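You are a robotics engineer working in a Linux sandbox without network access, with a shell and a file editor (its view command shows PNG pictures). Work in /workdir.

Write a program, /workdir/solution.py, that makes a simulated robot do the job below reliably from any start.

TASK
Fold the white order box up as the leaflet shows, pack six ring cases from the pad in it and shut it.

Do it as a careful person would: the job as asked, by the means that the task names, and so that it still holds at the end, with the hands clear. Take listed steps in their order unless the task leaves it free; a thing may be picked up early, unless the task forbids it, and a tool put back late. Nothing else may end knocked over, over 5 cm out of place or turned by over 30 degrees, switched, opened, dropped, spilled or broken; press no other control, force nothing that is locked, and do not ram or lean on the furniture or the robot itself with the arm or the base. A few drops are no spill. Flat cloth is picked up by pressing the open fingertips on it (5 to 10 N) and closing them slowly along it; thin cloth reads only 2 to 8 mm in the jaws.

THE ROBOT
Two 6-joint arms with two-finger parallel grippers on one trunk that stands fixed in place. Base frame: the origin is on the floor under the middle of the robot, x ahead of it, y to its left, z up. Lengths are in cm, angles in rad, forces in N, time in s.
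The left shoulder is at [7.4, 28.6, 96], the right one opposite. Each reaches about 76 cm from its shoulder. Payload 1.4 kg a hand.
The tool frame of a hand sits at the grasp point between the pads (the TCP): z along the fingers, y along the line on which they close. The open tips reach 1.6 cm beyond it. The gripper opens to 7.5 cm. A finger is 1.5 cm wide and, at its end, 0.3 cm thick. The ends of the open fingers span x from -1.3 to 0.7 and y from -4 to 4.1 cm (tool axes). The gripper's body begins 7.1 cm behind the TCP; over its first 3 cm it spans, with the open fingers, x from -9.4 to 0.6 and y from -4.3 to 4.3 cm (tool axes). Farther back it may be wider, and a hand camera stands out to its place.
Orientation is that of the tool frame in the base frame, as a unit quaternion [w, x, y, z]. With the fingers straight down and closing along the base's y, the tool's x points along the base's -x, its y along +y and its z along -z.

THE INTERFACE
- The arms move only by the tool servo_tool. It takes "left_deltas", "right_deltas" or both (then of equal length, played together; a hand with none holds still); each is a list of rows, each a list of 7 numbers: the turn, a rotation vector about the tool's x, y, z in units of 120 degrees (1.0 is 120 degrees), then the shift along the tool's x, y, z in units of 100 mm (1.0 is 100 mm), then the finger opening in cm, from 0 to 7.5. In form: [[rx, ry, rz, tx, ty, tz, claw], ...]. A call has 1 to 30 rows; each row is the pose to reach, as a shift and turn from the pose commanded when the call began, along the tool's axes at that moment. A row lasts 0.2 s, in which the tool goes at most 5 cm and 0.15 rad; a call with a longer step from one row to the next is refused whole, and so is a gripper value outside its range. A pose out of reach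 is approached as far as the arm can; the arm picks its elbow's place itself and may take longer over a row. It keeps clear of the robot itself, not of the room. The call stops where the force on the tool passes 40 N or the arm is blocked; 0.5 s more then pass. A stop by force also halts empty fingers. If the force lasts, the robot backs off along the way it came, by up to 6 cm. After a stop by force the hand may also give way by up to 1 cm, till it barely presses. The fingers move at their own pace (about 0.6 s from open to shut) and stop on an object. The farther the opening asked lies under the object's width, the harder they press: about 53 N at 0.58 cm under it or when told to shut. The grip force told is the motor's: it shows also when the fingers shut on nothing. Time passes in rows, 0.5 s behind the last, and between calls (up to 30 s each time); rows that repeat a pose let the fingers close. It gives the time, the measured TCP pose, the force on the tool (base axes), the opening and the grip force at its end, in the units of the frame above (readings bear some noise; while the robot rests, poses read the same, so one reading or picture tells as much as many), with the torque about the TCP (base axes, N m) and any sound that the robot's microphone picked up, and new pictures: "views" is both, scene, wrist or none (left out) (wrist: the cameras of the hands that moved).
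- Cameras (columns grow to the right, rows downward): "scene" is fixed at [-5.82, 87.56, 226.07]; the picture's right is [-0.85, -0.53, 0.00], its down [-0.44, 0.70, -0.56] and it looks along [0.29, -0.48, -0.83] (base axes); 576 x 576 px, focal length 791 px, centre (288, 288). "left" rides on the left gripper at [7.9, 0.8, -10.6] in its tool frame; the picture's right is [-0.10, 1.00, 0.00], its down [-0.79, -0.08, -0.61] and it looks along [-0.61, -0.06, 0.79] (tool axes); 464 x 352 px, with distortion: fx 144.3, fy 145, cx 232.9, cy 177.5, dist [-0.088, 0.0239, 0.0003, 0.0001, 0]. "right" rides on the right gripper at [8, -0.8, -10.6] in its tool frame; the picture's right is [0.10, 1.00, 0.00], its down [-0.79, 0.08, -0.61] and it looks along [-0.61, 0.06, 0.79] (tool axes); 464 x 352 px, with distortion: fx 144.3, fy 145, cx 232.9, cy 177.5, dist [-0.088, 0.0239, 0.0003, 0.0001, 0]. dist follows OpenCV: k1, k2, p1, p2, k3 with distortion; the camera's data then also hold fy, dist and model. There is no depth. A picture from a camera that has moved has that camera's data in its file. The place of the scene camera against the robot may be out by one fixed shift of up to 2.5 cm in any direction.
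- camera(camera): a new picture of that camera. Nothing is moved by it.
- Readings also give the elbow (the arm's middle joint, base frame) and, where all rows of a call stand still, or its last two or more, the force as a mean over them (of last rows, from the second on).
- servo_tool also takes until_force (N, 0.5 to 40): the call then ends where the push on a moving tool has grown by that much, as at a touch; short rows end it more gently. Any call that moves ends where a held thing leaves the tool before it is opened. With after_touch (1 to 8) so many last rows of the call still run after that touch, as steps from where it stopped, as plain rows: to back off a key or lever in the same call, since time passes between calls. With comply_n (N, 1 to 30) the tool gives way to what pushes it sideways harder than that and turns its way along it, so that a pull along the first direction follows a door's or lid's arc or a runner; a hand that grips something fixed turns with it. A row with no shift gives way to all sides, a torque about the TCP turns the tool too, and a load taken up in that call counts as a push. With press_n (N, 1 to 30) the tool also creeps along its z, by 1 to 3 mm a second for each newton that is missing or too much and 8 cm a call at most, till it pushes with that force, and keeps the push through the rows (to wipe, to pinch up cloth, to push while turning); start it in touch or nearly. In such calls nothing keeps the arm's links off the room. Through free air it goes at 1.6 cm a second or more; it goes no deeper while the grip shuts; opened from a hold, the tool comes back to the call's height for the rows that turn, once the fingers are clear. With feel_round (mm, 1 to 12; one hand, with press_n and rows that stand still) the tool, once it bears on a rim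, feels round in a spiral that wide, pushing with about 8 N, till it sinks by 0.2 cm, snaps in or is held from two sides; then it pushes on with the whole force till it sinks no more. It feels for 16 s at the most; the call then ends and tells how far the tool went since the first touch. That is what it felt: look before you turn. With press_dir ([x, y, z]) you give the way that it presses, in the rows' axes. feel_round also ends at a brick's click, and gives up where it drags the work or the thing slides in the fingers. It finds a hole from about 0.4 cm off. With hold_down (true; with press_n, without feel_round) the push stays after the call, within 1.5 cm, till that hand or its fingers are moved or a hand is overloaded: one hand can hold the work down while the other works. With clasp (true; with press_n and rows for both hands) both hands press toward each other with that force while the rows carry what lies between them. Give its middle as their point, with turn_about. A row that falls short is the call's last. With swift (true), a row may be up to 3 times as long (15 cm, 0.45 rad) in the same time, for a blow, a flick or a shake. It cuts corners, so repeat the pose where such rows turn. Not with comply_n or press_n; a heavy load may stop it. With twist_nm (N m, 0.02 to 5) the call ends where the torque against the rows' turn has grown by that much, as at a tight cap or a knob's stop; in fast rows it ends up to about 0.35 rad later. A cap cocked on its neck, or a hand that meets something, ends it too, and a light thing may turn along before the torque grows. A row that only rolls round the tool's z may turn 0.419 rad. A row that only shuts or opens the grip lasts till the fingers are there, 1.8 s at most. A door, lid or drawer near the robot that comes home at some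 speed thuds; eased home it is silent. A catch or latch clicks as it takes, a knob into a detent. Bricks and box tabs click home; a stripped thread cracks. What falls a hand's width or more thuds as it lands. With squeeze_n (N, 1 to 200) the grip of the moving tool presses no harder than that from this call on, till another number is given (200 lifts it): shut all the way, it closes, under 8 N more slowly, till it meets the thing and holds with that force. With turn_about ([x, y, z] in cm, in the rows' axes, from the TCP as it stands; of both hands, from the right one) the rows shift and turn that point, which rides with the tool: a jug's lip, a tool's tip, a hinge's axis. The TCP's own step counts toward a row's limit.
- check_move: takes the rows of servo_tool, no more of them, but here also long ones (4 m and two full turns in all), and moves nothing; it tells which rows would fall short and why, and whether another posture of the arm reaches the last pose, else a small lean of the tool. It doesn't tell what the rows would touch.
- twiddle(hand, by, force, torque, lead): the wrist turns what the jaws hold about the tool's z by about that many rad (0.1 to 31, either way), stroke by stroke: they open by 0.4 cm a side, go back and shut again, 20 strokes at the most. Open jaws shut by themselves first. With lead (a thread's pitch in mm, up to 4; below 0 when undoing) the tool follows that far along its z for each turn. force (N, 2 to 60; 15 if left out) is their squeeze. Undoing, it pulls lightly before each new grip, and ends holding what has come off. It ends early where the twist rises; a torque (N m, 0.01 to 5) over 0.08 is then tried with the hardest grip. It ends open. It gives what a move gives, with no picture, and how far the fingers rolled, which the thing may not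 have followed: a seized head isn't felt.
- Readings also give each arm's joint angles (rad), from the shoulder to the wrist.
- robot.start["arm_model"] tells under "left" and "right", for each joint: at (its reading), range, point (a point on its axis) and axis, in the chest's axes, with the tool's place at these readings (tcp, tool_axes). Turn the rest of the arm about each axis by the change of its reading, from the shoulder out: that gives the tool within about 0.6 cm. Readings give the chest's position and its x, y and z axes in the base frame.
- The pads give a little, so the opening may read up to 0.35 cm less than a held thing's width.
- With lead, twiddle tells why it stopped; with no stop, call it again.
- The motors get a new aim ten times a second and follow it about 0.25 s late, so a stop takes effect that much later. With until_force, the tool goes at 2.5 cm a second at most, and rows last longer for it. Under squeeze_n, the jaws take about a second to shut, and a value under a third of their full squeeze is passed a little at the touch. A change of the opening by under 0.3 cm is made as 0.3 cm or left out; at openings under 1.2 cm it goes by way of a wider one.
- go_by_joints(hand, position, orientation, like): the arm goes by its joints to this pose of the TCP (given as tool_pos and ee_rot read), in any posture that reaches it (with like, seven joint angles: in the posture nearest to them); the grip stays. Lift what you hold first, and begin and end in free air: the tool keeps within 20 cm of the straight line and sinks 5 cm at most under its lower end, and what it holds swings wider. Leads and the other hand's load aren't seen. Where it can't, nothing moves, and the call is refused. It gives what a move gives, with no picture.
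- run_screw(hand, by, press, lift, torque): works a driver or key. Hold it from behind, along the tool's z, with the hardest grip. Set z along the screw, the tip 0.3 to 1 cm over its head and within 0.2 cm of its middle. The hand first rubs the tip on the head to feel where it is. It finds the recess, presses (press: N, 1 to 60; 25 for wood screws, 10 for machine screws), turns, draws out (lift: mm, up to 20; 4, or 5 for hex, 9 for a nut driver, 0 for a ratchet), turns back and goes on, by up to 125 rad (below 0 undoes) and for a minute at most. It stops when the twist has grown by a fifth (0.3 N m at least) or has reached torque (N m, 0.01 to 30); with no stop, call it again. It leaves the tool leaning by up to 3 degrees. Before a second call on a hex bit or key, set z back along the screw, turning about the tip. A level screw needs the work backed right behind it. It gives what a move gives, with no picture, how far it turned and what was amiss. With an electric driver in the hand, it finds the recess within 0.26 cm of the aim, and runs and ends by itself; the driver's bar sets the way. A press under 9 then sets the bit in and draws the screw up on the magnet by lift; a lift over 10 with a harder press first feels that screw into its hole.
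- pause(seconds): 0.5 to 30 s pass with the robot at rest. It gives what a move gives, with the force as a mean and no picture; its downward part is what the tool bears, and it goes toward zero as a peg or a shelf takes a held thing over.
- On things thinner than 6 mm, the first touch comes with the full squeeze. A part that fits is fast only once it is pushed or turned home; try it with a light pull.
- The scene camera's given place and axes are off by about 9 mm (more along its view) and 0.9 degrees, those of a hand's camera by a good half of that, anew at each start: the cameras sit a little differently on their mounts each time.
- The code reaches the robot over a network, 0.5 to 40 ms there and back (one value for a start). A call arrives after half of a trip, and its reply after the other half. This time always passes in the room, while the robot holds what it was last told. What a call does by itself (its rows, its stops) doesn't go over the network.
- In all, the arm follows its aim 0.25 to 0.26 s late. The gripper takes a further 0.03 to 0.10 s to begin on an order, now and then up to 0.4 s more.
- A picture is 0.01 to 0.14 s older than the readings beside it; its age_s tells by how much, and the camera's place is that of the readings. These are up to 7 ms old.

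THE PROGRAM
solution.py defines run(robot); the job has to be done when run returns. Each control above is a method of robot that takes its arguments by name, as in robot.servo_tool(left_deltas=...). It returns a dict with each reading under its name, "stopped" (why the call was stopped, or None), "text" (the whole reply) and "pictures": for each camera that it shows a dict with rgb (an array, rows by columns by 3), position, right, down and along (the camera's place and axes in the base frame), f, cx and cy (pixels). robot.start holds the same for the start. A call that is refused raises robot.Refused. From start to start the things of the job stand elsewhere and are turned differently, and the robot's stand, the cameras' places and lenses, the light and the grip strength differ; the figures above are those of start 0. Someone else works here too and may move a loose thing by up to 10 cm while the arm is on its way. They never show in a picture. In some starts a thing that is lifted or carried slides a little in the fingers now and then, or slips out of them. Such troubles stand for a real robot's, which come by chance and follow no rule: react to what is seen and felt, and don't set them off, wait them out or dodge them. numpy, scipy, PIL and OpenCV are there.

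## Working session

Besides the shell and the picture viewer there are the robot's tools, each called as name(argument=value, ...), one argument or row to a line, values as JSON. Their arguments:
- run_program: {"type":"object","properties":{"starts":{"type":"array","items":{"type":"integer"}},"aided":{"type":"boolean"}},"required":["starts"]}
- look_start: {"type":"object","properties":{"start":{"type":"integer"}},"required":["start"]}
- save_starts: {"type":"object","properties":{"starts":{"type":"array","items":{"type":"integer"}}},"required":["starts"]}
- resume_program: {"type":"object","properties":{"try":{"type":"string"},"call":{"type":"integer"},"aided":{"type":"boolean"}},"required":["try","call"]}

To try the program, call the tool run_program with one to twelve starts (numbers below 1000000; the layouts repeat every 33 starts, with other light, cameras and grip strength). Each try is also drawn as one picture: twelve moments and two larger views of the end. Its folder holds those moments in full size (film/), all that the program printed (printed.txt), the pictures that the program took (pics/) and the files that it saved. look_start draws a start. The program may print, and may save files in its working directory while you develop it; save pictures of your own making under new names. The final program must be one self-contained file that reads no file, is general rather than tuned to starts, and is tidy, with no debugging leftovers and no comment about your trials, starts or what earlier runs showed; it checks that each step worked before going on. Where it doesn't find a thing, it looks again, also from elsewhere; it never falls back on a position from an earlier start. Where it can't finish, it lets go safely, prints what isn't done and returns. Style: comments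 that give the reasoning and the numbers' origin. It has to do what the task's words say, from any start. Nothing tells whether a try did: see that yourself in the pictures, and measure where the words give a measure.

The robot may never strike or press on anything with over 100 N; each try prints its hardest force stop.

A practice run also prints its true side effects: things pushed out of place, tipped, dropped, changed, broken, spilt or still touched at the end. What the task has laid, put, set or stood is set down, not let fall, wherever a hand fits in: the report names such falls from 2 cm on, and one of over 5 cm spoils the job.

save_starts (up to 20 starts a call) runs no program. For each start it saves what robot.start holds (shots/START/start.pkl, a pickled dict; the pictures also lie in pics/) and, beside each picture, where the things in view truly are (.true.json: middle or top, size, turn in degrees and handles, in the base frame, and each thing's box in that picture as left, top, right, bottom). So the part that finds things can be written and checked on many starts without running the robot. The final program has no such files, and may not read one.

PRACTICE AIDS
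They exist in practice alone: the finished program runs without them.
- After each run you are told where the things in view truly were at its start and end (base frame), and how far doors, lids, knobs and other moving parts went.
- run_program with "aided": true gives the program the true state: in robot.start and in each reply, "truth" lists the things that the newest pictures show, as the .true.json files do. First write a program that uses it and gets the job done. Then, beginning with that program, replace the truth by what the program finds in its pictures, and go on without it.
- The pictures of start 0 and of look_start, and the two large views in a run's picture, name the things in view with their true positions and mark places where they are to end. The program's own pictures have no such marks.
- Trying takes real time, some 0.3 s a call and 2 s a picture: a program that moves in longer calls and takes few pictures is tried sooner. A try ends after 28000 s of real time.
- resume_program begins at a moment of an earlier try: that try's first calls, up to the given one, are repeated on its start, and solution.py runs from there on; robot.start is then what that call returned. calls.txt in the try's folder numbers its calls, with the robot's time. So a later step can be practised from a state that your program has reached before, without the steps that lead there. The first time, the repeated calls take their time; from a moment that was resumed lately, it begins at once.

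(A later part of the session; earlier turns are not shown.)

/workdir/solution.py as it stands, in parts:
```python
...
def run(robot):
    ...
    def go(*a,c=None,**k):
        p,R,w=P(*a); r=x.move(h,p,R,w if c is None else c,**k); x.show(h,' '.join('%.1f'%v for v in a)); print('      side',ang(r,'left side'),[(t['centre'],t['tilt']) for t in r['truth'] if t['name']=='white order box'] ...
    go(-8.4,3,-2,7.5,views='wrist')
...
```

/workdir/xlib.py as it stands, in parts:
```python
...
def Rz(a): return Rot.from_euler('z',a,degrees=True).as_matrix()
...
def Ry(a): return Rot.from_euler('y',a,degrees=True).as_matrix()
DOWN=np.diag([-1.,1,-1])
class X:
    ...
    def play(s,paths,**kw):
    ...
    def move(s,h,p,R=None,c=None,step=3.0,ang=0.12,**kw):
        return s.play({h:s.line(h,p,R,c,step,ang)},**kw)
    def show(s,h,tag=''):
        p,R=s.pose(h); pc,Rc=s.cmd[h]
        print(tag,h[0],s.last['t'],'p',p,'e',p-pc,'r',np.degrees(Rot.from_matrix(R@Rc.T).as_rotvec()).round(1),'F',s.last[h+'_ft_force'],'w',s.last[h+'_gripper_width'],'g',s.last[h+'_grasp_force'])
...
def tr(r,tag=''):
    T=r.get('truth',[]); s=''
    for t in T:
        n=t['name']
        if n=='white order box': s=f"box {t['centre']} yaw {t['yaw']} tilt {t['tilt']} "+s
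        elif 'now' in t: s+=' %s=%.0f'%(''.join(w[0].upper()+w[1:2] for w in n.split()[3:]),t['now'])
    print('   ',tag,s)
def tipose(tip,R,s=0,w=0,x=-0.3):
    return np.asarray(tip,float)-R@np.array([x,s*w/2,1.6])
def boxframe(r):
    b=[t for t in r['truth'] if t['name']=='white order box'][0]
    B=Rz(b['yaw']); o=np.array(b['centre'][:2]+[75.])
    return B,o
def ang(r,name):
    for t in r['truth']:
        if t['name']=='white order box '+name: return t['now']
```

```bash
cd /workdir
cat > exp3.py <<'E'
def run(robot):
    x=X(robot); B,o=boxframe(robot.start)
    W=lambda *p:o+B@np.array(p,float)
    h='left'
    def P(tipx,z,al,w,c=None):
        R=B@Ry(al)@Rz(-90)@DOWN
        return (tipose(W(tipx,0,z),R,1,w),R,w if c is None else c)
    def rep(tag):
        r=x.last; x.show(h,tag); print('      side',ang(r,'left side'),[(t['centre'],t['tilt']) for t in r['truth'] if t['name']=='white order box']); return r
    def go(*a,c=None,**k):
        p,R,w=P(*a); r=x.move(h,p,R,w if c is None else c,**k); return rep(' '.join('%.1f'%v for v in a))
    go(-8.4,3,-2,7.5,views='wrist')
    pz=-3
    for k in range(4):
        B,o=boxframe(x.last)
        go(-8.4,2,-2,7.5)
        go(-8.4,pz,-2,7.5,step=.7)
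        x.play({h:[P(-8.4,pz,a,w) for a,w in((-2,6.8),(-2,6.4),(-2,6.4),(4,6.1),(10,6.1),(16,5.8),(22,5.8),(28,5.5),(34,5.2))]}); r=rep('lift')
        if ang(r,'left side')>35: break
        go(-8.4,2,10,7.5)
    else: return
    robot.camera(camera='scene');robot.camera(camera='left')
    go(-8.4,pz,34,7.5); go(-8.4,pz,0,7.5); 
    go(-9.8,1,0,7.5)
    for w in (5,4,3,2,1): go(-9.8,-2,0,w,step=1)
    go(-9.9,-2,0,0.3,c=0,views='both',squeeze_n=15)
    for al in(0,10,20,30,36):
        B,o=boxframe(x.last)
        go(-9.9,-1.5,al,0.3,c=0,step=1)
        go(-9.9,-1.5,0,0.3,c=0,step=1)
        go(-9,1,0,7.5,step=2)
        print('REST',al,ang(robot.pause(seconds=1),'left side'),ang(robot.pause(seconds=3),'left side'))
        go(-9.9,-1.5,0,7.5,step=1)
        go(-9.9,-1.5,0,0.3,c=0,step=.5)
    go(-9,1,0,7.5,step=2)
    go(-8.4,8,0,7.5,views='both')
    tr(robot.pause(seconds=10))
E
cat xlib.py exp3.py > solution.py
```

```text
(no output)
```

run_program(
  starts=[11],
  aided=true,
)

```text
start 11: the program ran to its end; ended at 31 s after 17 calls; force stops 0; side effects: none; picture: runs/008_start11/film.png
truly, at the start (base frame, cm): white order box middle [46.7, 11.7, 75.1], turned 11.0 degrees; ring case middle [47.0, -24.7, 76.9], turned -17.0 degrees; white order box inside top [46.6, 11.8, 75.3], turned 11.0 degrees; ring case middle [44.4, -32.8, 76.9], turned -22.0 degrees; ring case middle [49.6, -16.6, 76.9], turned -14.0 degrees; ring case middle [42.0, -14.2, 76.9], turned -21.0 degrees; ring case middle [36.8, -30.4, 76.9], turned -15.0 degrees; ring case middle [39.4, -22.3, 76.9], turned -13.0 degrees; white order box left front ear middle [36.4, -1.3, 75.1], turned to -0.0 degrees (shut 90.0, open 0.0); white order box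 left side middle [34.3, 9.2, 75.1], turned to 0.0 degrees (shut 90.0, open 0.0); white order box left back ear middle [32.2, 19.6, 75.1], turned to 0.0 degrees (shut 90.0, open 0.0); white order box front wall middle [48.7, 1.3, 75.1], turned to -0.0 degrees (shut 90.0, open 0.0); white order box wall top middle [49.3, -1.5, 75.1], turned to 0.0 degrees (shut 90.0, open 0.0); white order box inner wall middle [49.8, -4.2, 75.1], turned to 0.0 degrees (shut 90.0, open 0.0); pad middle [43.2, -23.5, 75.3], turned -18.0 degrees; white order box back wall middle [44.6, 22.1, 75.1], turned to -0.0 degrees (shut 90.0, open 0.0)
truly, at the end (base frame, cm): white order box middle [48.3, 11.9, 75.1], turned 13.0 degrees; ring case middle [47.0, -24.7, 76.9], turned -17.0 degrees; white order box inside top [48.2, 12.1, 75.3], turned 13.0 degrees; ring case middle [44.4, -32.8, 76.9], turned -22.0 degrees; ring case middle [49.6, -16.6, 76.9], turned -14.0 degrees; ring case middle [42.0, -14.2, 76.9], turned -21.0 degrees; ring case middle [36.8, -30.4, 76.9], turned -15.0 degrees; ring case middle [39.4, -22.3, 76.9], turned -13.0 degrees; white order box left side middle [36.0, 9.1, 75.6], turned to 10.0 degrees (shut 90.0, open 0.0); white order box left back ear middle [33.6, 19.4, 75.6], turned to 0.1 degrees (shut 90.0, open 0.0); white order box left front ear middle [38.5, -1.4, 75.6], turned to -0.1 degrees (shut 90.0, open 0.0); white order box back wall middle [45.9, 22.3, 75.2], turned to 0.1 degrees (shut 90.0, open 0.0); white order box front wall middle [50.7, 1.6, 75.2], turned to 0.5 degrees (shut 90.0, open 0.0); white order box wall top middle [51.3, -1.1, 75.2], turned to -0.0 degrees (shut 90.0, open 0.0); white order box left lid wing middle [32.2,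 29.8, 75.2], turned to 0.0 degrees (shut 90.0, open 0.0); white order box inner wall middle [52.0, -3.8, 75.2], turned to -0.0 degrees (shut 90.0, open 0.0)
truly, parts that move: white order box left front ear turns from 90 (shut) to 0 (open) degrees: -0 at the start, -0.1 to -0 on the way, -0.1 at the end; white order box left side turns from 90 (shut) to 0 (open) degrees: 0 at the start, 0 to 10.5 on the way, 10 at the end; white order box left back ear turns from 90 (shut) to 0 (open) degrees: 0 at the start, 0 to 0.1 on the way, 0.1 at the end; white order box front wall turns from 90 (shut) to 0 (open) degrees: -0 at the start, -0 to 0.5 on the way, 0.5 at the end; white order box wall top turns from 90 (shut) to 0 (open) degrees: 0 at the start, 0 to 0 on the way, -0 at the end; white order box inner wall turns from 90 (shut) to 0 (open) degrees: 0 at the start, 0 to 0 on the way, -0 at the end; white order box back wall turns from 90 (shut) to 0 (open) degrees: -0 at the start, -0 to 0.1 on the way, 0.1 at the end; white order box left lid wing turns from 90 (shut) to 0 (open) degrees: 0 at the start, 0 to 0 on the way, 0 at the end
l 3.7 p [34.53  9.68 78.8 ] e [-0.13  0.01  0.33] r [-0.   0.   0.1] F [0.1, -0.1, 0.1] w 7.49 g 0.0
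      side 0.0 [([46.7, 11.7, 75.1], 0)]
-8.4 -3.0 -2.0 7.5 l 5.8 p [34.65  9.56 76.69] e [-0.01 -0.11  3.22] r [ 0.6 -0.1  0.1] F [-5.0, 0.7, 18.8] w 7.49 g 0.1
      side 0.0 [([46.7, 11.7, 75.1], 0)]
lift l 8.6 p [36.33  9.95 78.09] e [-0.83 -0.2   3.31] r [0.7 2.4 1.5] F [2.2, -2.4, 10.1] w 5.08 g 0.0
      side 7.0 [([46.9, 11.7, 75.1], 0)]
-8.4 2.0 10.0 7.5 l 10.2 p [34.81  9.95 78.92] e [-0.23  0.21 -0.31] r [0.1 0.6 0.1] F [1.3, -1.5, 0.4] w 7.49 g 0.0
      side 7.0 [([47.0, 11.8, 75.1], 0)]
-8.4 2.0 -2.0 7.5 l 11.1 p [34.85  9.7  78.19] e [-0.15  0.14 -0.28] r [0.1 0.5 0.1] F [1.5, -2.7, 0.0] w 7.49 g 0.1
      side 7.0 [([47.0, 11.8, 75.1], 0)]
-8.4 -3.0 -2.0 7.5 l 13.2 p [35.05  9.39 76.7 ] e [ 0.05 -0.17  3.23] r [ 0.3 -0.2  0.2] F [-1.9, 1.5, 16.8] w 7.49 g 0.0
      side 7.0 [([47.0, 11.8, 75.1], 0)]
lift l 16.0 p [36.73  9.86 78.09] e [-0.76 -0.22  3.31] r [0.5 2.  1.4] F [-2.4, 0.0, 9.7] w 5.08 g 0.0
      side 8.0 [([47.3, 11.8, 75.1], 0)]
-8.4 2.0 10.0 7.5 l 17.3 p [35.54  9.71 79.11] e [ 0.16  0.07 -0.12] r [-0.2  0.5  0.2] F [3.6, -2.1, -0.7] w 7.49 g 0.0
      side 8.0 [([47.3, 11.8, 75.1], 0)]
-8.4 2.0 -2.0 7.5 l 18.3 p [35.4   9.72 78.35] e [ 0.1   0.16 -0.12] r [0.2 0.3 0.2] F [2.3, -1.8, -0.4] w 7.49 g 0.0
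      side 8.0 [([47.3, 11.8, 75.1], 0)]
-8.4 -3.0 -2.0 7.5 l 20.4 p [35.46  9.55 76.69] e [ 0.16 -0.01  3.22] r [ 0.1 -0.4  0.3] F [-2.5, 1.0, 18.6] w 7.45 g 0.1
      side 8.0 [([47.3, 11.8, 75.1], 0)]
lift l 22.7 p [37.    9.97 78.14] e [-0.79 -0.11  3.36] r [0.5 2.1 1.2] F [-3.7, 2.0, 8.9] w 5.15 g 0.1
      side 10.5 [([47.6, 11.9, 75.1], 0)]
-8.4 2.0 10.0 7.5 l 24.0 p [35.74  9.78 79.05] e [ 0.06  0.14 -0.18] r [-0.2  0.5  0.2] F [3.5, -1.1, -1.6] w 7.49 g 0.0
      side 10.5 [([47.6, 11.9, 75.1], 0)]
-8.4 2.0 -2.0 7.5 l 24.9 p [35.69  9.83 78.33] e [ 0.09  0.17 -0.14] r [-0.1  0.2  0.1] F [3.2, -2.2, -1.5] w 7.49 g 0.3
      side 10.5 [([47.6, 11.9, 75.1], 0)]
-8.4 -3.0 -2.0 7.5 l 27.1 p [35.81  9.72 76.68] e [0.21 0.06 3.21] r [ 0.1 -0.4  0.4] F [-4.0, 1.6, 18.6] w 7.49 g 0.1
      side 10.5 [([47.6, 11.9, 75.1], 0)]
lift l 29.4 p [37.25 10.08 78.14] e [-0.84 -0.1   3.36] r [0.6 2.2 1.4] F [-9.6, 3.6, 12.0] w 5.08 g 0.0
      side 10.0 [([47.9, 11.9, 75.2], 0)]
-8.4 2.0 10.0 7.5 l 30.8 p [36.03  9.76 79.07] e [ 0.05  0.02 -0.16] r [-0.3  0.3  0.4] F [2.6, -0.6, -0.2] w 7.49 g 0.0
      side 10.0 [([48.3, 11.9, 75.1], 0)]
```

```bash
cd /workdir; cut -c1-150 $(ls -d runs/* | tail -1)/printed.txt | head -50
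```

```text
-8.4 3.0 -2.0 7.5 l 3.0 p [34.64  9.54 79.83] e [-0.02 -0.13  0.36] r [-0.  -0.1  0.1] F [0.8, 0.0, 1.3] w 7.49 g 0.0
      side 0.0 [([46.7, 11.7, 75.1], 0)]
-8.4 2.0 -2.0 7.5 l 3.7 p [34.53  9.68 78.8 ] e [-0.13  0.01  0.33] r [-0.   0.   0.1] F [0.1, -0.1, 0.1] w 7.49 g 0.0
      side 0.0 [([46.7, 11.7, 75.1], 0)]
-8.4 -3.0 -2.0 7.5 l 5.8 p [34.65  9.56 76.69] e [-0.01 -0.11  3.22] r [ 0.6 -0.1  0.1] F [-5.0, 0.7, 18.8] w 7.49 g 0.1
      side 0.0 [([46.7, 11.7, 75.1], 0)]
lift l 8.6 p [36.33  9.95 78.09] e [-0.83 -0.2   3.31] r [0.7 2.4 1.5] F [2.2, -2.4, 10.1] w 5.08 g 0.0
      side 7.0 [([46.9, 11.7, 75.1], 0)]
-8.4 2.0 10.0 7.5 l 10.2 p [34.81  9.95 78.92] e [-0.23  0.21 -0.31] r [0.1 0.6 0.1] F [1.3, -1.5, 0.4] w 7.49 g 0.0
      side 7.0 [([47.0, 11.8, 75.1], 0)]
-8.4 2.0 -2.0 7.5 l 11.1 p [34.85  9.7  78.19] e [-0.15  0.14 -0.28] r [0.1 0.5 0.1] F [1.5, -2.7, 0.0] w 7.49 g 0.1
      side 7.0 [([47.0, 11.8, 75.1], 0)]
-8.4 -3.0 -2.0 7.5 l 13.2 p [35.05  9.39 76.7 ] e [ 0.05 -0.17  3.23] r [ 0.3 -0.2  0.2] F [-1.9, 1.5, 16.8] w 7.49 g 0.0
      side 7.0 [([47.0, 11.8, 75.1], 0)]
lift l 16.0 p [36.73  9.86 78.09] e [-0.76 -0.22  3.31] r [0.5 2.  1.4] F [-2.4, 0.0, 9.7] w 5.08 g 0.0
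      side 8.0 [([47.3, 11.8, 75.1], 0)]
-8.4 2.0 10.0 7.5 l 17.3 p [35.54  9.71 79.11] e [ 0.16  0.07 -0.12] r [-0.2  0.5  0.2] F [3.6, -2.1, -0.7] w 7.49 g 0.0
      side 8.0 [([47.3, 11.8, 75.1], 0)]
-8.4 2.0 -2.0 7.5 l 18.3 p [35.4   9.72 78.35] e [ 0.1   0.16 -0.12] r [0.2 0.3 0.2] F [2.3, -1.8, -0.4] w 7.49 g 0.0
      side 8.0 [([47.3, 11.8, 75.1], 0)]
-8.4 -3.0 -2.0 7.5 l 20.4 p [35.46  9.55 76.69] e [ 0.16 -0.01  3.22] r [ 0.1 -0.4  0.3] F [-2.5, 1.0, 18.6] w 7.45 g 0.1
      side 8.0 [([47.3, 11.8, 75.1], 0)]
lift l 22.7 p [37.    9.97 78.14] e [-0.79 -0.11  3.36] r [0.5 2.1 1.2] F [-3.7, 2.0, 8.9] w 5.15 g 0.1
      side 10.5 [([47.6, 11.9, 75.1], 0)]
-8.4 2.0 10.0 7.5 l 24.0 p [35.74  9.78 79.05] e [ 0.06  0.14 -0.18] r [-0.2  0.5  0.2] F [3.5, -1.1, -1.6] w 7.49 g 0.0
      side 10.5 [([47.6, 11.9, 75.1], 0)]
-8.4 2.0 -2.0 7.5 l 24.9 p [35.69  9.83 78.33] e [ 0.09  0.17 -0.14] r [-0.1  0.2  0.1] F [3.2, -2.2, -1.5] w 7.49 g 0.3
      side 10.5 [([47.6, 11.9, 75.1], 0)]
-8.4 -3.0 -2.0 7.5 l 27.1 p [35.81  9.72 76.68] e [0.21 0.06 3.21] r [ 0.1 -0.4  0.4] F [-4.0, 1.6, 18.6] w 7.49 g 0.1
      side 10.5 [([47.6, 11.9, 75.1], 0)]
lift l 29.4 p [37.25 10.08 78.14] e [-0.84 -0.1   3.36] r [0.6 2.2 1.4] F [-9.6, 3.6, 12.0] w 5.08 g 0.0
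      side 10.0 [([47.9, 11.9, 75.2], 0)]
-8.4 2.0 10.0 7.5 l 30.8 p [36.03  9.76 79.07] e [ 0.05  0.02 -0.16] r [-0.3  0.3  0.4] F [2.6, -0.6, -0.2] w 7.49 g 0.0
      side 10.0 [([48.3, 11.9, 75.1], 0)]
```

```bash
cd /workdir; cat > exp4.py <<'E'
def run(robot):
    x=X(robot); r=robot.camera(camera='scene'); B,o=boxframe(r)
    W=lambda *p:o+B@np.array(p,float)
    Rr=Rz(45)@Ry(-28)@DOWN
    x.move('left',W(-19,2,8),B@Ry(-20)@Rz(-90)@DOWN,c=0)
    x.move('right',tipose(W(2,-4,8),Rr),Rr,c=0,views='both')
    x.move('right',tipose(W(2,-4,1.5),Rr),Rr); x.move('right',tipose(W(2,-4,-3),Rr),Rr,step=.6); x.show('right')
    h='left'
    def P(th,rad=3.9):
        t=np.radians(th); R=B@Ry(np.interp(th,[0,20,90,150],[-50,-50,-8,0]))@Rz(-90)@DOWN
        return (tipose(W(-10.15-rad*np.cos(t)-.45*np.sin(t),2,.15+rad*np.sin(t)-.45*np.cos(t)),R),R,0)
    def rep(tag):
        r=x.last; x.show(h,tag); print('      side',ang(r,'left side'),[(t['centre'],t['tilt']) for t in r['truth'] if t['name']=='white order box'])
    p,R,_=P(0,6.5); x.move(h,p+[0,0,2],R); x.move(h,p,R,step=.5); x.move(h,*P(3,4)[:2],step=.6,views='both'); rep('under')
    prev=3
    for th in (25,50,75,90,105,120,135,150):
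        x.play({h:[P(t) for t in np.linspace(prev,th,int((th-prev)/8)+2)]},views='scene' if th in(90,150) else 'none'); rep('hold %d'%th)
        x.play({h:[P(t) for t in np.linspace(th,max(3,th-85),12)]}); rep('back'); prev=max(3,th-85)
    print(ang(robot.pause(seconds=5),'left side'))
    robot.camera(camera='scene')
E
cat xlib.py exp4.py > solution.py
```

```text
(no output)
```

resume_program(
  try="runs/008_start11",
  call=17,
  aided=true,
)

```text
start 11: the program crashed; ended at 56 s after 15 calls; force stops 0; side effects: order box is still touched; picture: runs/009_start11/film.png
truly, at the start (base frame, cm): white order box middle [46.7, 11.7, 75.1], turned 11.0 degrees; ring case middle [47.0, -24.7, 76.9], turned -17.0 degrees; white order box inside top [46.6, 11.8, 75.3], turned 11.0 degrees; ring case middle [44.4, -32.8, 76.9], turned -22.0 degrees; ring case middle [49.6, -16.6, 76.9], turned -14.0 degrees; ring case middle [42.0, -14.2, 76.9], turned -21.0 degrees; ring case middle [36.8, -30.4, 76.9], turned -15.0 degrees; ring case middle [39.4, -22.3, 76.9], turned -13.0 degrees; white order box left front ear middle [36.4, -1.3, 75.1], turned to -0.0 degrees (shut 90.0, open 0.0); white order box left side middle [34.3, 9.2, 75.1], turned to 0.0 degrees (shut 90.0, open 0.0); white order box left back ear middle [32.2, 19.6, 75.1], turned to 0.0 degrees (shut 90.0, open 0.0); white order box front wall middle [48.7, 1.3, 75.1], turned to -0.0 degrees (shut 90.0, open 0.0); white order box wall top middle [49.3, -1.5, 75.1], turned to 0.0 degrees (shut 90.0, open 0.0); white order box inner wall middle [49.8, -4.2, 75.1], turned to 0.0 degrees (shut 90.0, open 0.0); pad middle [43.2, -23.5, 75.3], turned -18.0 degrees;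 white order box back wall middle [44.6, 22.1, 75.1], turned to -0.0 degrees (shut 90.0, open 0.0)
truly, at the end (base frame, cm): white order box middle [49.3, 13.0, 75.1], turned 11.0 degrees; ring case middle [47.0, -24.7, 76.9], turned -17.0 degrees; white order box inside top [49.2, 13.1, 75.3], turned 11.0 degrees; ring case middle [49.6, -16.6, 76.9], turned -14.0 degrees; ring case middle [42.0, -14.2, 76.9], turned -21.0 degrees; ring case middle [39.4, -22.3, 76.9], turned -13.0 degrees; white order box left side middle [36.9, 10.6, 75.5], turned to 7.1 degrees (shut 90.0, open 0.0); white order box front wall middle [51.3, 2.5, 75.2], turned to 0.4 degrees (shut 90.0, open 0.0); white order box wall top middle [51.8, -0.2, 75.2], turned to -0.0 degrees (shut 90.0, open 0.0); white order box left back ear middle [34.9, 21.0, 75.5], turned to 0.0 degrees (shut 90.0, open 0.0); white order box inner wall middle [52.3, -2.9, 75.2], turned to -0.0 degrees (shut 90.0, open 0.0); white order box right side middle [61.7, 15.3, 75.2], turned to 0.1 degrees (shut 90.0, open 0.0); white order box right front ear middle [63.7, 4.8, 75.2], turned to 0.5 degrees (shut 90.0, open 0.0); white order box left front ear middle [38.9, 0.1, 75.5], turned to 0.0 degrees (shut 90.0, open 0.0); white order box back wall middle [47.3, 23.4, 75.1], turned to 0.0 degrees (shut 90.0, open 0.0); white order box right back ear middle [59.7, 25.7, 75.2], turned to 0.0 degrees (shut 90.0, open 0.0)
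truly, parts that move: white order box left front ear turns from 90 (shut) to 0 (open) degrees: -0 at the start, -0.1 to -0 on the way, 0 at the end; white order box left side turns from 90 (shut) to 0 (open) degrees: 0 at the start, 0 to 15.7 on the way, 7.1 at the end; white order box left back ear turns from 90 (shut) to 0 (open) degrees: 0 at the start, 0 to 0.1 on the way, 0 at the end; white order box front wall turns from 90 (shut) to 0 (open) degrees: -0 at the start, -0 to 0.5 on the way, 0.4 at the end; white order box wall top turns from 90 (shut) to 0 (open) degrees: 0 at the start, 0 to 0 on the way, -0 at the end; white order box inner wall turns from 90 (shut) to 0 (open) degrees: 0 at the start, 0 to 0 on the way, -0 at the end; white order box back wall turns from 90 (shut) to 0 (open) degrees: -0 at the start, -0 to 0.1 on the way, 0 at the end; white order box left lid wing turns from 90 (shut) to 0 (open) degrees: 0 at the start, 0 to 0 on the way, 0 at the end
m; short by 0.6 cm and 0.0 rad)']
 r 39.2 p [51.08  8.37 77.24] e [0. 0. 0.] r [0. 0. 0.] F [-2.3, -1.6, 7.6] w 0.0 g 37.0
STOP None ["left hand out of reach, approached as far as the arm can: row 3 (row 3: the arm would meet the robot's body; short by 0.6 cm and 0.0 rad)"]
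under l 43.4 p [32.34 10.48 76.37] e [-0.44 -0.2   0.43] r [ 1.2 -0.4 -1. ] F [-6.9, -0.9, 7.3] w 0.0 g 42.4
      side 10.0 [([48.7, 12.3, 75.1], 0)]
hold 25 l 44.7 p [32.88 11.04 76.86] e [-0.24  0.28 -0.62] r [ 0.9  0.5 -0.2] F [-0.6, -2.0, -3.4] w 0.0 g 42.5
      side 14.0 [([49.0, 12.6, 75.1], 0)]
back l 47.6 p [33.01 10.94 76.38] e [0.13 0.24 0.45] r [ 1.2 -1.   0.1] F [-2.8, 1.5, 3.9] w 0.0 g 42.1
      side 12.1 [([49.0, 12.6, 75.1], 0)]
hold 50 l 49.6 p [33.35 11.5  78.19] e [-0.94  0.47 -1.02] r [ 1.5  1.7 -0.3] F [-2.6, -0.8, -2.4] w 0.0 g 42.3
      side 15.7 [([49.3, 13.0, 75.2], 0)]
back l 52.5 p [33.3  10.74 76.59] e [0.42 0.04 0.66] r [ 0.6 -1.9  0.5] F [-1.4, 1.3, 4.6] w 0.0 g 42.1
      side -0.0 [([49.3, 13.0, 75.1], 0)]
STOP None ['left hand out of reach, approached as far as the arm can: row 11 (row 11: the arm would meet the other arm; short by 0.7 cm and 0.105 rad)']
hold 75 l 55.2 p [35.37 11.34 79.89] e [0. 0. 0.] r [0. 0. 0.] F [0.2, 0.0, -0.4] w 0.0 g 42.5
      side 7.1 [([49.3, 13.0, 75.1], 0)]
STOP None ['left hand out of reach, approached as far as the arm can: row 1 (row 1: the arm would meet the other arm; short by 0.8 cm and 0.105 rad)']
back l 55.9 p [35.36 11.33 79.89] e [0. 0. 0.] r [0. 0. 0.] F [-0.2, 0.0, 0.3] w 0.0 g 42.7
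      side 7.1 [([49.3, 13.0, 75.1], 0)]
Traceback (most recent call last):
  File "solution.py", line 117, in run
    x.play({h:[P(t) for t in np.linspace(prev,th,int((th-prev)/8)+2)]},views='scene' if th in(90,150) else 'none'); rep('hold %d'%th)
    ~~~~~~^^^^^^^^^^^^^^^^^^^^^^^^^^^^^^^^^^^^^^^^^^^^^^^^^^^^^^^^^^^^^^^^^^^^^^^^^^^^^^^^^^^^^^^^^^^^^^^^^^^^^^^^
  File "solution.py", line 49, in play
    s.last=s.r.servo_tool(**a,**k)
           ~~~~~~~~~~~~~~^^^^^^^^^
Refused: row 1 steps farther than a row can; nothing moved
```

```bash
cd /workdir; cut -c1-150 $(ls -d runs/* | tail -1)/printed.txt | head -14
```

```text
STOP None ['right hand out of reach, approached as far as the arm can: row 8 (row 8: the arm would meet the other arm; short by 0.6 cm and 0.0 rad)']
 r 39.2 p [51.08  8.37 77.24] e [0. 0. 0.] r [0. 0. 0.] F [-2.3, -1.6, 7.6] w 0.0 g 37.0
STOP None ["left hand out of reach, approached as far as the arm can: row 3 (row 3: the arm would meet the robot's body; short by 0.6 cm and 0.0 rad)"
under l 43.4 p [32.34 10.48 76.37] e [-0.44 -0.2   0.43] r [ 1.2 -0.4 -1. ] F [-6.9, -0.9, 7.3] w 0.0 g 42.4
      side 10.0 [([48.7, 12.3, 75.1], 0)]
hold 25 l 44.7 p [32.88 11.04 76.86] e [-0.24  0.28 -0.62] r [ 0.9  0.5 -0.2] F [-0.6, -2.0, -3.4] w 0.0 g 42.5
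      side 14.0 [([49.0, 12.6, 75.1], 0)]
back l 47.6 p [33.01 10.94 76.38] e [0.13 0.24 0.45] r [ 1.2 -1.   0.1] F [-2.8, 1.5, 3.9] w 0.0 g 42.1
      side 12.1 [([49.0, 12.6, 75.1], 0)]
hold 50 l 49.6 p [33.35 11.5  78.19] e [-0.94  0.47 -1.02] r [ 1.5  1.7 -0.3] F [-2.6, -0.8, -2.4] w 0.0 g 42.3
      side 15.7 [([49.3, 13.0, 75.2], 0)]
back l 52.5 p [33.3  10.74 76.59] e [0.42 0.04 0.66] r [ 0.6 -1.9  0.5] F [-1.4, 1.3, 4.6] w 0.0 g 42.1
      side -0.0 [([49.3, 13.0, 75.1], 0)]
STOP None ['left hand out of reach, approached as far as the arm can: row 11 (row 11: the arm would meet the other arm; short by 0.7 cm and 0.105 rad)
```

```bash
cd /workdir
cat > exp4.py <<'E'
def run(robot):
    x=X(robot); r=robot.camera(camera='scene'); B,o=boxframe(r)
    W=lambda *p:o+B@np.array(p,float)
    h='left'
    def P(tipx,z,al,w,c=None):
        R=B@Ry(al)@Rz(-90)@DOWN
        return (tipose(W(tipx,0,z),R,1,w),R,w if c is None else c)
    def rep(tag):
        r=x.last; x.show(h,tag); print('      side',ang(r,'left side'),[(t['centre'],t['tilt']) for t in r['truth'] if t['name']=='white order box']); return r
    def go(*a,c=None,**k):
        p,R,w=P(*a); r=x.move(h,p,R,w if c is None else c,**k); return rep(' '.join('%.1f'%v for v in a))
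    pz=-3
    go(-8.4,2,-2,7.5)
    go(-8.4,pz,-2,7.5,step=.7)
    for a,w in((-2,6.4),(4,6.1),(10,5.8),(16,5.5),(22,5.2),(28,4.9),(30,4.4),(28,3.8),(22,3),(15,2.2)):
        go(-8.4,pz,a,w)
    robot.camera(camera='scene');robot.camera(camera='left')
    if ang(x.last,'left side')<40: return
    go(-9.2,-2,5,1)
    go(-9.9,-2,0,0.3,c=0,views='both',squeeze_n=15)
    for al in(0,10,20,30,36):
        B,o=boxframe(x.last)
        go(-9.9,-1.5,al,0.3,c=0,step=1)
        go(-9.9,-1.5,0,0.3,c=0,step=1)
        go(-9,1,0,7.5,step=2)
        print('REST',al,ang(robot.pause(seconds=1),'left side'),ang(robot.pause(seconds=3),'left side'))
        go(-9.9,-1.5,0,7.5,step=1)
        go(-9.9,-1.5,0,0.3,c=0,step=.5)
    go(-9,1,0,7.5,step=2)
    go(-8.4,8,0,7.5,views='both')
E
cat xlib.py exp4.py > solution.py
```

```text
(no output)
```

resume_program(
  try="runs/008_start11",
  call=17,
  aided=true,
)

```text
start 11: the program ran to its end; ended at 44 s after 15 calls; force stops 0; side effects: order box is still touched; picture: runs/010_start11/film.png
truly, at the start (base frame, cm): white order box middle [46.7, 11.7, 75.1], turned 11.0 degrees; ring case middle [47.0, -24.7, 76.9], turned -17.0 degrees; white order box inside top [46.6, 11.8, 75.3], turned 11.0 degrees; ring case middle [44.4, -32.8, 76.9], turned -22.0 degrees; ring case middle [49.6, -16.6, 76.9], turned -14.0 degrees; ring case middle [42.0, -14.2, 76.9], turned -21.0 degrees; ring case middle [36.8, -30.4, 76.9], turned -15.0 degrees; ring case middle [39.4, -22.3, 76.9], turned -13.0 degrees; white order box left front ear middle [36.4, -1.3, 75.1], turned to -0.0 degrees (shut 90.0, open 0.0); white order box left side middle [34.3, 9.2, 75.1], turned to 0.0 degrees (shut 90.0, open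 0.0); white order box left back ear middle [32.2, 19.6, 75.1], turned to 0.0 degrees (shut 90.0, open 0.0); white order box front wall middle [48.7, 1.3, 75.1], turned to -0.0 degrees (shut 90.0, open 0.0); white order box wall top middle [49.3, -1.5, 75.1], turned to 0.0 degrees (shut 90.0, open 0.0); white order box inner wall middle [49.8, -4.2, 75.1], turned to 0.0 degrees (shut 90.0, open 0.0); pad middle [43.2, -23.5, 75.3], turned -18.0 degrees; white order box back wall middle [44.6, 22.1, 75.1], turned to -0.0 degrees (shut 90.0, open 0.0)
truly, at the end (base frame, cm): white order box middle [48.4, 11.9, 75.2], turned 13.0 degrees; ring case middle [47.0, -24.7, 76.9], turned -17.0 degrees; white order box inside top [48.4, 12.1, 75.3], turned 13.0 degrees; ring case middle [44.4, -32.8, 76.9], turned -22.0 degrees; ring case middle [49.6, -16.6, 76.9], turned -14.0 degrees; ring case middle [42.0, -14.2, 76.9], turned -21.0 degrees; ring case middle [36.8, -30.4, 76.9], turned -15.0 degrees; ring case middle [39.4, -22.3, 76.9], turned -13.0 degrees; white order box left side middle [36.2, 9.0, 75.6], turned to 10.7 degrees (shut 90.0, open 0.0); white order box left back ear middle [33.8, 19.3, 75.6], turned to 0.0 degrees (shut 90.0, open 0.0); white order box left front ear middle [38.7, -1.5, 75.6], turned to -0.1 degrees (shut 90.0, open 0.0); white order box back wall middle [46.0, 22.2, 75.2], turned to 0.1 degrees (shut 90.0, open 0.0); white order box front wall middle [50.9, 1.5, 75.2], turned to 0.3 degrees (shut 90.0, open 0.0); white order box wall top middle [51.5, -1.2, 75.2], turned to -0.0 degrees (shut 90.0, open 0.0); white order box inner wall middle [52.2, -3.8, 75.2], turned to -0.0 degrees (shut 90.0, open 0.0); white order box left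 lid wing middle [32.3, 29.7, 75.2], turned to 0.0 degrees (shut 90.0, open 0.0)
truly, parts that move: white order box left front ear turns from 90 (shut) to 0 (open) degrees: -0 at the start, -0.1 to -0 on the way, -0.1 at the end; white order box left side turns from 90 (shut) to 0 (open) degrees: 0 at the start, 0 to 30.1 on the way, 10.7 at the end; white order box left back ear turns from 90 (shut) to 0 (open) degrees: 0 at the start, 0 to 0.1 on the way, 0 at the end; white order box front wall turns from 90 (shut) to 0 (open) degrees: -0 at the start, -0 to 0.5 on the way, 0.3 at the end; white order box wall top turns from 90 (shut) to 0 (open) degrees: 0 at the start, 0 to 0 on the way, -0 at the end; white order box inner wall turns from 90 (shut) to 0 (open) degrees: 0 at the start, 0 to 0 on the way, -0 at the end; white order box back wall turns from 90 (shut) to 0 (open) degrees: -0 at the start, -0 to 0.1 on the way, 0.1 at the end; white order box left lid wing turns from 90 (shut) to 0 (open) degrees: 0 at the start, 0 to 0 on the way, 0 at the end
-8.4 2.0 -2.0 7.5 l 31.8 p [36.23  9.59 78.53] e [-0.11  0.14  0.06] r [ 0.1  0.1 -0.3] F [3.3, -2.2, -1.6] w 7.49 g 0.0
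      side 10.0 [([48.3, 11.9, 75.1], 0)]
-8.4 -3.0 -2.0 7.5 l 34.0 p [36.38  9.54 76.67] e [0.04 0.09 3.2 ] r [ 0.4 -0.2 -0.2] F [-4.6, 2.1, 18.4] w 7.49 g 0.0
      side 10.0 [([48.3, 11.9, 75.1], 0)]
-8.4 -3.0 -2.0 6.4 l 35.2 p [36.49  9.6  76.69] e [-0.39  0.03  3.2 ] r [ 1.3 -0.1  0. ] F [-5.5, 1.2, 15.4] w 6.52 g 8.8
      side 10.1 [([48.1, 11.9, 75.1], 0)]
-8.4 -3.0 4.0 6.1 l 36.0 p [36.64  9.62 76.94] e [-0.55 -0.02  3.13] r [ 2.1 -0.7 -0.5] F [-7.8, 0.0, 15.3] w 6.19 g 2.2
      side 17.4 [([48.2, 11.9, 75.1], 0)]
-8.4 -3.0 10.0 5.8 l 37.2 p [36.84  9.62 77.3 ] e [-0.7  -0.1   3.22] r [ 1.8 -0.  -0.4] F [-4.0, -0.2, 13.5] w 5.8 g 0.4
      side 24.4 [([48.4, 11.9, 75.1], 0)]
-8.4 -3.0 16.0 5.5 l 38.0 p [37.02  9.66 77.54] e [-0.88 -0.15  3.24] r [ 1.   0.6 -0.1] F [-4.1, 1.7, 13.6] w 5.54 g 2.6
      side 30.1 [([48.4, 11.9, 75.1], 0)]
-8.4 -3.0 22.0 5.2 l 39.2 p [37.35  9.75 77.78] e [-0.93 -0.15  3.32] r [0.9 1.7 0.4] F [-0.1, -2.0, 11.0] w 5.18 g 0.1
      side 10.7 [([48.6, 12.0, 75.2], 0)]
-8.4 -3.0 28.0 4.9 l 39.9 p [37.71  9.81 77.87] e [-0.96 -0.18  3.31] r [1.  2.  0.7] F [-4.2, 0.1, 9.5] w 4.82 g 0.0
      side 10.7 [([48.6, 11.9, 75.2], 0)]
-8.4 -3.0 30.0 4.4 l 41.1 p [37.93  9.85 77.82] e [-1.04 -0.2   3.33] r [1.1 2.5 0.8] F [-2.3, 0.5, 9.1] w 4.39 g 0.0
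      side 10.7 [([48.5, 11.9, 75.1], 0)]
-8.4 -3.0 28.0 3.8 l 42.4 p [38.08  9.89 77.62] e [-1.07 -0.2   3.32] r [0.3 3.2 1.2] F [1.5, -1.8, 10.8] w 3.74 g 0.0
      side 10.7 [([48.5, 11.9, 75.1], 0)]
-8.4 -3.0 22.0 3.0 l 43.1 p [38.1   9.84 77.37] e [-1.18 -0.28  3.32] r [-0.3  3.2  1.1] F [1.4, -1.3, 12.1] w 2.99 g 0.0
      side 10.7 [([48.5, 11.9, 75.2], 0)]
-8.4 -3.0 15.0 2.2 l 44.0 p [38.16  9.82 77.11] e [-1.26 -0.34  3.28] r [0.1 3.3 1. ] F [1.6, -3.2, 11.0] w 2.12 g 0.1
      side 10.7 [([48.4, 11.9, 75.2], 0)]
```

```bash
cd /workdir; cat $(ls -d runs/* | tail -1)/printed.txt | sed -z 's/\n      side/ side/g' | sed 's/ r \[[^]]*\]//' | head -34
```

```text
-8.4 2.0 -2.0 7.5 l 31.8 p [36.23  9.59 78.53] e [-0.11  0.14  0.06] F [3.3, -2.2, -1.6] w 7.49 g 0.0 side 10.0 [([48.3, 11.9, 75.1], 0)]
-8.4 -3.0 -2.0 7.5 l 34.0 p [36.38  9.54 76.67] e [0.04 0.09 3.2 ] F [-4.6, 2.1, 18.4] w 7.49 g 0.0 side 10.0 [([48.3, 11.9, 75.1], 0)]
-8.4 -3.0 -2.0 6.4 l 35.2 p [36.49  9.6  76.69] e [-0.39  0.03  3.2 ] F [-5.5, 1.2, 15.4] w 6.52 g 8.8 side 10.1 [([48.1, 11.9, 75.1], 0)]
-8.4 -3.0 4.0 6.1 l 36.0 p [36.64  9.62 76.94] e [-0.55 -0.02  3.13] F [-7.8, 0.0, 15.3] w 6.19 g 2.2 side 17.4 [([48.2, 11.9, 75.1], 0)]
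-8.4 -3.0 10.0 5.8 l 37.2 p [36.84  9.62 77.3 ] e [-0.7  -0.1   3.22] F [-4.0, -0.2, 13.5] w 5.8 g 0.4 side 24.4 [([48.4, 11.9, 75.1], 0)]
-8.4 -3.0 16.0 5.5 l 38.0 p [37.02  9.66 77.54] e [-0.88 -0.15  3.24] F [-4.1, 1.7, 13.6] w 5.54 g 2.6 side 30.1 [([48.4, 11.9, 75.1], 0)]
-8.4 -3.0 22.0 5.2 l 39.2 p [37.35  9.75 77.78] e [-0.93 -0.15  3.32] F [-0.1, -2.0, 11.0] w 5.18 g 0.1 side 10.7 [([48.6, 12.0, 75.2], 0)]
-8.4 -3.0 28.0 4.9 l 39.9 p [37.71  9.81 77.87] e [-0.96 -0.18  3.31] F [-4.2, 0.1, 9.5] w 4.82 g 0.0 side 10.7 [([48.6, 11.9, 75.2], 0)]
-8.4 -3.0 30.0 4.4 l 41.1 p [37.93  9.85 77.82] e [-1.04 -0.2   3.33] F [-2.3, 0.5, 9.1] w 4.39 g 0.0 side 10.7 [([48.5, 11.9, 75.1], 0)]
-8.4 -3.0 28.0 3.8 l 42.4 p [38.08  9.89 77.62] e [-1.07 -0.2   3.32] F [1.5, -1.8, 10.8] w 3.74 g 0.0 side 10.7 [([48.5, 11.9, 75.1], 0)]
-8.4 -3.0 22.0 3.0 l 43.1 p [38.1   9.84 77.37] e [-1.18 -0.28  3.32] F [1.4, -1.3, 12.1] w 2.99 g 0.0 side 10.7 [([48.5, 11.9, 75.2], 0)]
-8.4 -3.0 15.0 2.2 l 44.0 p [38.16  9.82 77.11] e [-1.26 -0.34  3.28] F [1.6, -3.2, 11.0] w 2.12 g 0.1 side 10.7 [([48.4, 11.9, 75.2], 0)]
```

```bash
cd /workdir; python3 - <<'E'
s=open('exp4.py').read()
s=s.replace("""    for a,w in((-2,6.4),(4,6.1),(10,5.8),(16,5.5),(22,5.2),(28,4.9),(30,4.4),(28,3.8),(22,3),(15,2.2)):
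        go(-8.4,pz,a,w)
""","""    go(-8.4,pz,-2,6.6,c=0,squeeze_n=5)
    for a,w in((4,6.6),(10,6.5),(16,6.4),(22,6.3),(28,6.1),(34,5.8),(34,5.2),(30,4.5),(25,3.5),(15,2.2)):
        go(-8.4,pz,a,w,c=0,ang=.035)
""")
open('exp4.py','w').write(s)
E
cat xlib.py exp4.py > solution.py
```

```text
(no output)
```

resume_program(
  try="runs/008_start11",
  call=17,
  aided=true,
)

```text
start 11: the program ran to its end; ended at 48 s after 16 calls; force stops 0; side effects: order box left side is still touched; picture: runs/011_start11/film.png
truly, at the start (base frame, cm): white order box middle [46.7, 11.7, 75.1], turned 11.0 degrees; ring case middle [47.0, -24.7, 76.9], turned -17.0 degrees; white order box inside top [46.6, 11.8, 75.3], turned 11.0 degrees; ring case middle [44.4, -32.8, 76.9], turned -22.0 degrees; ring case middle [49.6, -16.6, 76.9], turned -14.0 degrees; ring case middle [42.0, -14.2, 76.9], turned -21.0 degrees; ring case middle [36.8, -30.4, 76.9], turned -15.0 degrees; ring case middle [39.4, -22.3, 76.9], turned -13.0 degrees; white order box left front ear middle [36.4, -1.3, 75.1], turned to -0.0 degrees (shut 90.0, open 0.0); white order box left side middle [34.3, 9.2, 75.1], turned to 0.0 degrees (shut 90.0, open 0.0); white order box left back ear middle [32.2, 19.6, 75.1], turned to 0.0 degrees (shut 90.0, open 0.0); white order box front wall middle [48.7, 1.3, 75.1], turned to -0.0 degrees (shut 90.0, open 0.0); white order box wall top middle [49.3, -1.5, 75.1], turned to 0.0 degrees (shut 90.0, open 0.0); white order box inner wall middle [49.8, -4.2, 75.1], turned to 0.0 degrees (shut 90.0, open 0.0); pad middle [43.2, -23.5, 75.3], turned -18.0 degrees; white order box back wall middle [44.6, 22.1, 75.1], turned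 to -0.0 degrees (shut 90.0, open 0.0)
truly, at the end (base frame, cm): white order box middle [48.2, 11.8, 75.2], turned 13.0 degrees; ring case middle [47.0, -24.7, 76.9], turned -17.0 degrees; white order box inside top [48.1, 11.9, 75.3], turned 13.0 degrees; ring case middle [44.4, -32.8, 76.9], turned -22.0 degrees; ring case middle [49.6, -16.6, 76.9], turned -14.0 degrees; ring case middle [42.0, -14.2, 76.9], turned -21.0 degrees; ring case middle [36.8, -30.4, 76.9], turned -15.0 degrees; ring case middle [39.4, -22.3, 76.9], turned -13.0 degrees; white order box left side middle [35.9, 8.9, 75.7], turned to 12.2 degrees (shut 90.0, open 0.0); white order box left back ear middle [33.6, 19.2, 75.7], turned to 0.0 degrees (shut 90.0, open 0.0); white order box left front ear middle [38.4, -1.5, 75.7], turned to -0.1 degrees (shut 90.0, open 0.0); white order box back wall middle [45.8, 22.1, 75.2], turned to 0.1 degrees (shut 90.0, open 0.0); white order box front wall middle [50.6, 1.4, 75.2], turned to 0.2 degrees (shut 90.0, open 0.0); white order box wall top middle [51.2, -1.3, 75.2], turned to -0.0 degrees (shut 90.0, open 0.0); white order box inner wall middle [51.8, -4.0, 75.2], turned to -0.0 degrees (shut 90.0, open 0.0); white order box left lid wing middle [32.1, 29.7, 75.2], turned to 0.0 degrees (shut 90.0, open 0.0)
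truly, parts that move: white order box left front ear turns from 90 (shut) to 0 (open) degrees: -0 at the start, -0.1 to -0 on the way, -0.1 at the end; white order box left side turns from 90 (shut) to 0 (open) degrees: 0 at the start, 0 to 32.4 on the way, 12.2 at the end; white order box left back ear turns from 90 (shut) to 0 (open) degrees: 0 at the start, 0 to 0.1 on the way, 0 at the end; white order box front wall turns from 90 (shut) to 0 (open) degrees: -0 at the start, -0 to 0.5 on the way, 0.2 at the end; white order box wall top turns from 90 (shut) to 0 (open) degrees: 0 at the start, 0 to 0 on the way, -0 at the end; white order box inner wall turns from 90 (shut) to 0 (open) degrees: 0 at the start, 0 to 0 on the way, -0 at the end; white order box back wall turns from 90 (shut) to 0 (open) degrees: -0 at the start, -0 to 0.1 on the way, 0.1 at the end; white order box left lid wing turns from 90 (shut) to 0 (open) degrees: 0 at the start, 0 to 0 on the way, 0 at the end
-8.4 2.0 -2.0 7.5 l 31.8 p [36.27  9.57 78.47] e [-0.07  0.12  0.  ] r [ 0.1  0.1 -0.2] F [2.1, -1.7, -1.0] w 7.49 g 0.0
      side 10.0 [([48.3, 11.9, 75.1], 0)]
-8.4 -3.0 -2.0 7.5 l 33.9 p [36.36  9.48 76.68] e [0.02 0.03 3.21] r [ 0.1 -0.4 -0.1] F [-3.2, 1.2, 17.0] w 7.45 g 0.0
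      side 10.0 [([48.3, 11.9, 75.1], 0)]
-8.4 -3.0 -2.0 6.6 l 35.1 p [36.52  9.55 76.69] e [-0.26  0.    3.21] r [ 0.9 -0.2 -0.1] F [-4.1, 1.4, 15.7] w 6.84 g 4.3
      side 10.0 [([48.1, 11.9, 75.1], 0)]
-8.4 -3.0 4.0 6.6 l 36.2 p [36.66  9.57 76.95] e [-0.29 -0.02  3.12] r [ 1.9 -1.2 -0.3] F [-5.5, -0.1, 12.8] w 6.44 g 5.3
      side 16.6 [([48.2, 11.9, 75.1], 0)]
-8.4 -3.0 10.0 6.5 l 37.9 p [36.81  9.64 77.31] e [-0.39 -0.01  3.17] r [ 1.7 -0.4 -0.3] F [-2.9, -0.5, 13.1] w 6.08 g 4.6
      side 25.1 [([48.2, 11.9, 75.1], 0)]
-8.4 -3.0 16.0 6.4 l 39.5 p [37.01  9.67 77.56] e [-0.47 -0.04  3.14] r [ 1.2 -0.1 -0.2] F [-2.7, -0.1, 12.8] w 5.72 g 5.8
      side 30.4 [([48.3, 11.9, 75.1], 0)]
-8.4 -3.0 22.0 6.3 l 40.7 p [37.23  9.72 77.83] e [-0.56 -0.06  3.17] r [ 1.3  0.3 -0.1] F [-5.8, 1.8, 4.6] w 5.4 g 0.1
      side 32.4 [([48.5, 12.0, 75.2], 0)]
-8.4 -3.0 28.0 6.1 l 42.2 p [37.91  9.72 77.48] e [-0.25 -0.15  2.64] r [0.8 0.2 0.2] F [3.7, -2.2, 7.6] w 2.92 g 0.0
      side 13.0 [([48.4, 11.9, 75.1], 0)]
-8.4 -3.0 34.0 5.8 l 43.8 p [38.6   9.88 76.74] e [ 0.02 -0.08  1.79] r [ 0.2 -0.4  0.1] F [-3.1, 2.0, 5.7] w 0.0 g 38.7
      side 12.7 [([48.2, 11.8, 75.2], 0)]
-8.4 -3.0 34.0 5.2 l 44.6 p [38.63  9.92 76.72] e [-0.19 -0.1   1.94] r [0.3 0.1 0.1] F [-1.9, 0.9, 5.7] w 0.0 g 38.8
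      side 12.7 [([48.2, 11.8, 75.2], 0)]
-8.4 -3.0 30.0 4.5 l 45.5 p [38.54  9.78 76.73] e [-0.39 -0.26  2.22] r [-0.2  1.4  0.7] F [3.3, -1.3, 6.5] w 0.0 g 38.9
      side 12.7 [([48.2, 11.8, 75.2], 0)]
-8.4 -3.0 25.0 3.5 l 46.6 p [38.57  9.76 76.73] e [-0.59 -0.34  2.54] r [-0.8  1.6  1.4] F [3.6, -2.7, 6.9] w 0.0 g 38.4
      side 12.7 [([48.2, 11.8, 75.2], 0)]
-8.4 -3.0 15.0 2.2 l 48.1 p [38.44  9.74 76.77] e [-0.98 -0.42  2.94] r [-0.8  2.5  1.3] F [1.9, -2.3, 10.8] w 0.0 g 39.0
      side 12.3 [([48.2, 11.8, 75.2], 0)]
```

```bash
cd /workdir; cat $(ls -d runs/* | tail -1)/printed.txt | sed -z 's/\n      side/ side/g' | sed 's/ r \[[^]]*\]//' | head -34
```

```text
-8.4 2.0 -2.0 7.5 l 31.8 p [36.27  9.57 78.47] e [-0.07  0.12  0.  ] F [2.1, -1.7, -1.0] w 7.49 g 0.0 side 10.0 [([48.3, 11.9, 75.1], 0)]
-8.4 -3.0 -2.0 7.5 l 33.9 p [36.36  9.48 76.68] e [0.02 0.03 3.21] F [-3.2, 1.2, 17.0] w 7.45 g 0.0 side 10.0 [([48.3, 11.9, 75.1], 0)]
-8.4 -3.0 -2.0 6.6 l 35.1 p [36.52  9.55 76.69] e [-0.26  0.    3.21] F [-4.1, 1.4, 15.7] w 6.84 g 4.3 side 10.0 [([48.1, 11.9, 75.1], 0)]
-8.4 -3.0 4.0 6.6 l 36.2 p [36.66  9.57 76.95] e [-0.29 -0.02  3.12] F [-5.5, -0.1, 12.8] w 6.44 g 5.3 side 16.6 [([48.2, 11.9, 75.1], 0)]
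-8.4 -3.0 10.0 6.5 l 37.9 p [36.81  9.64 77.31] e [-0.39 -0.01  3.17] F [-2.9, -0.5, 13.1] w 6.08 g 4.6 side 25.1 [([48.2, 11.9, 75.1], 0)]
-8.4 -3.0 16.0 6.4 l 39.5 p [37.01  9.67 77.56] e [-0.47 -0.04  3.14] F [-2.7, -0.1, 12.8] w 5.72 g 5.8 side 30.4 [([48.3, 11.9, 75.1], 0)]
-8.4 -3.0 22.0 6.3 l 40.7 p [37.23  9.72 77.83] e [-0.56 -0.06  3.17] F [-5.8, 1.8, 4.6] w 5.4 g 0.1 side 32.4 [([48.5, 12.0, 75.2], 0)]
-8.4 -3.0 28.0 6.1 l 42.2 p [37.91  9.72 77.48] e [-0.25 -0.15  2.64] F [3.7, -2.2, 7.6] w 2.92 g 0.0 side 13.0 [([48.4, 11.9, 75.1], 0)]
-8.4 -3.0 34.0 5.8 l 43.8 p [38.6   9.88 76.74] e [ 0.02 -0.08  1.79] F [-3.1, 2.0, 5.7] w 0.0 g 38.7 side 12.7 [([48.2, 11.8, 75.2], 0)]
-8.4 -3.0 34.0 5.2 l 44.6 p [38.63  9.92 76.72] e [-0.19 -0.1   1.94] F [-1.9, 0.9, 5.7] w 0.0 g 38.8 side 12.7 [([48.2, 11.8, 75.2], 0)]
-8.4 -3.0 30.0 4.5 l 45.5 p [38.54  9.78 76.73] e [-0.39 -0.26  2.22] F [3.3, -1.3, 6.5] w 0.0 g 38.9 side 12.7 [([48.2, 11.8, 75.2], 0)]
-8.4 -3.0 25.0 3.5 l 46.6 p [38.57  9.76 76.73] e [-0.59 -0.34  2.54] F [3.6, -2.7, 6.9] w 0.0 g 38.4 side 12.7 [([48.2, 11.8, 75.2], 0)]
-8.4 -3.0 15.0 2.2 l 48.1 p [38.44  9.74 76.77] e [-0.98 -0.42  2.94] F [1.9, -2.3, 10.8] w 0.0 g 39.0 side 12.3 [([48.2, 11.8, 75.2], 0)]
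```

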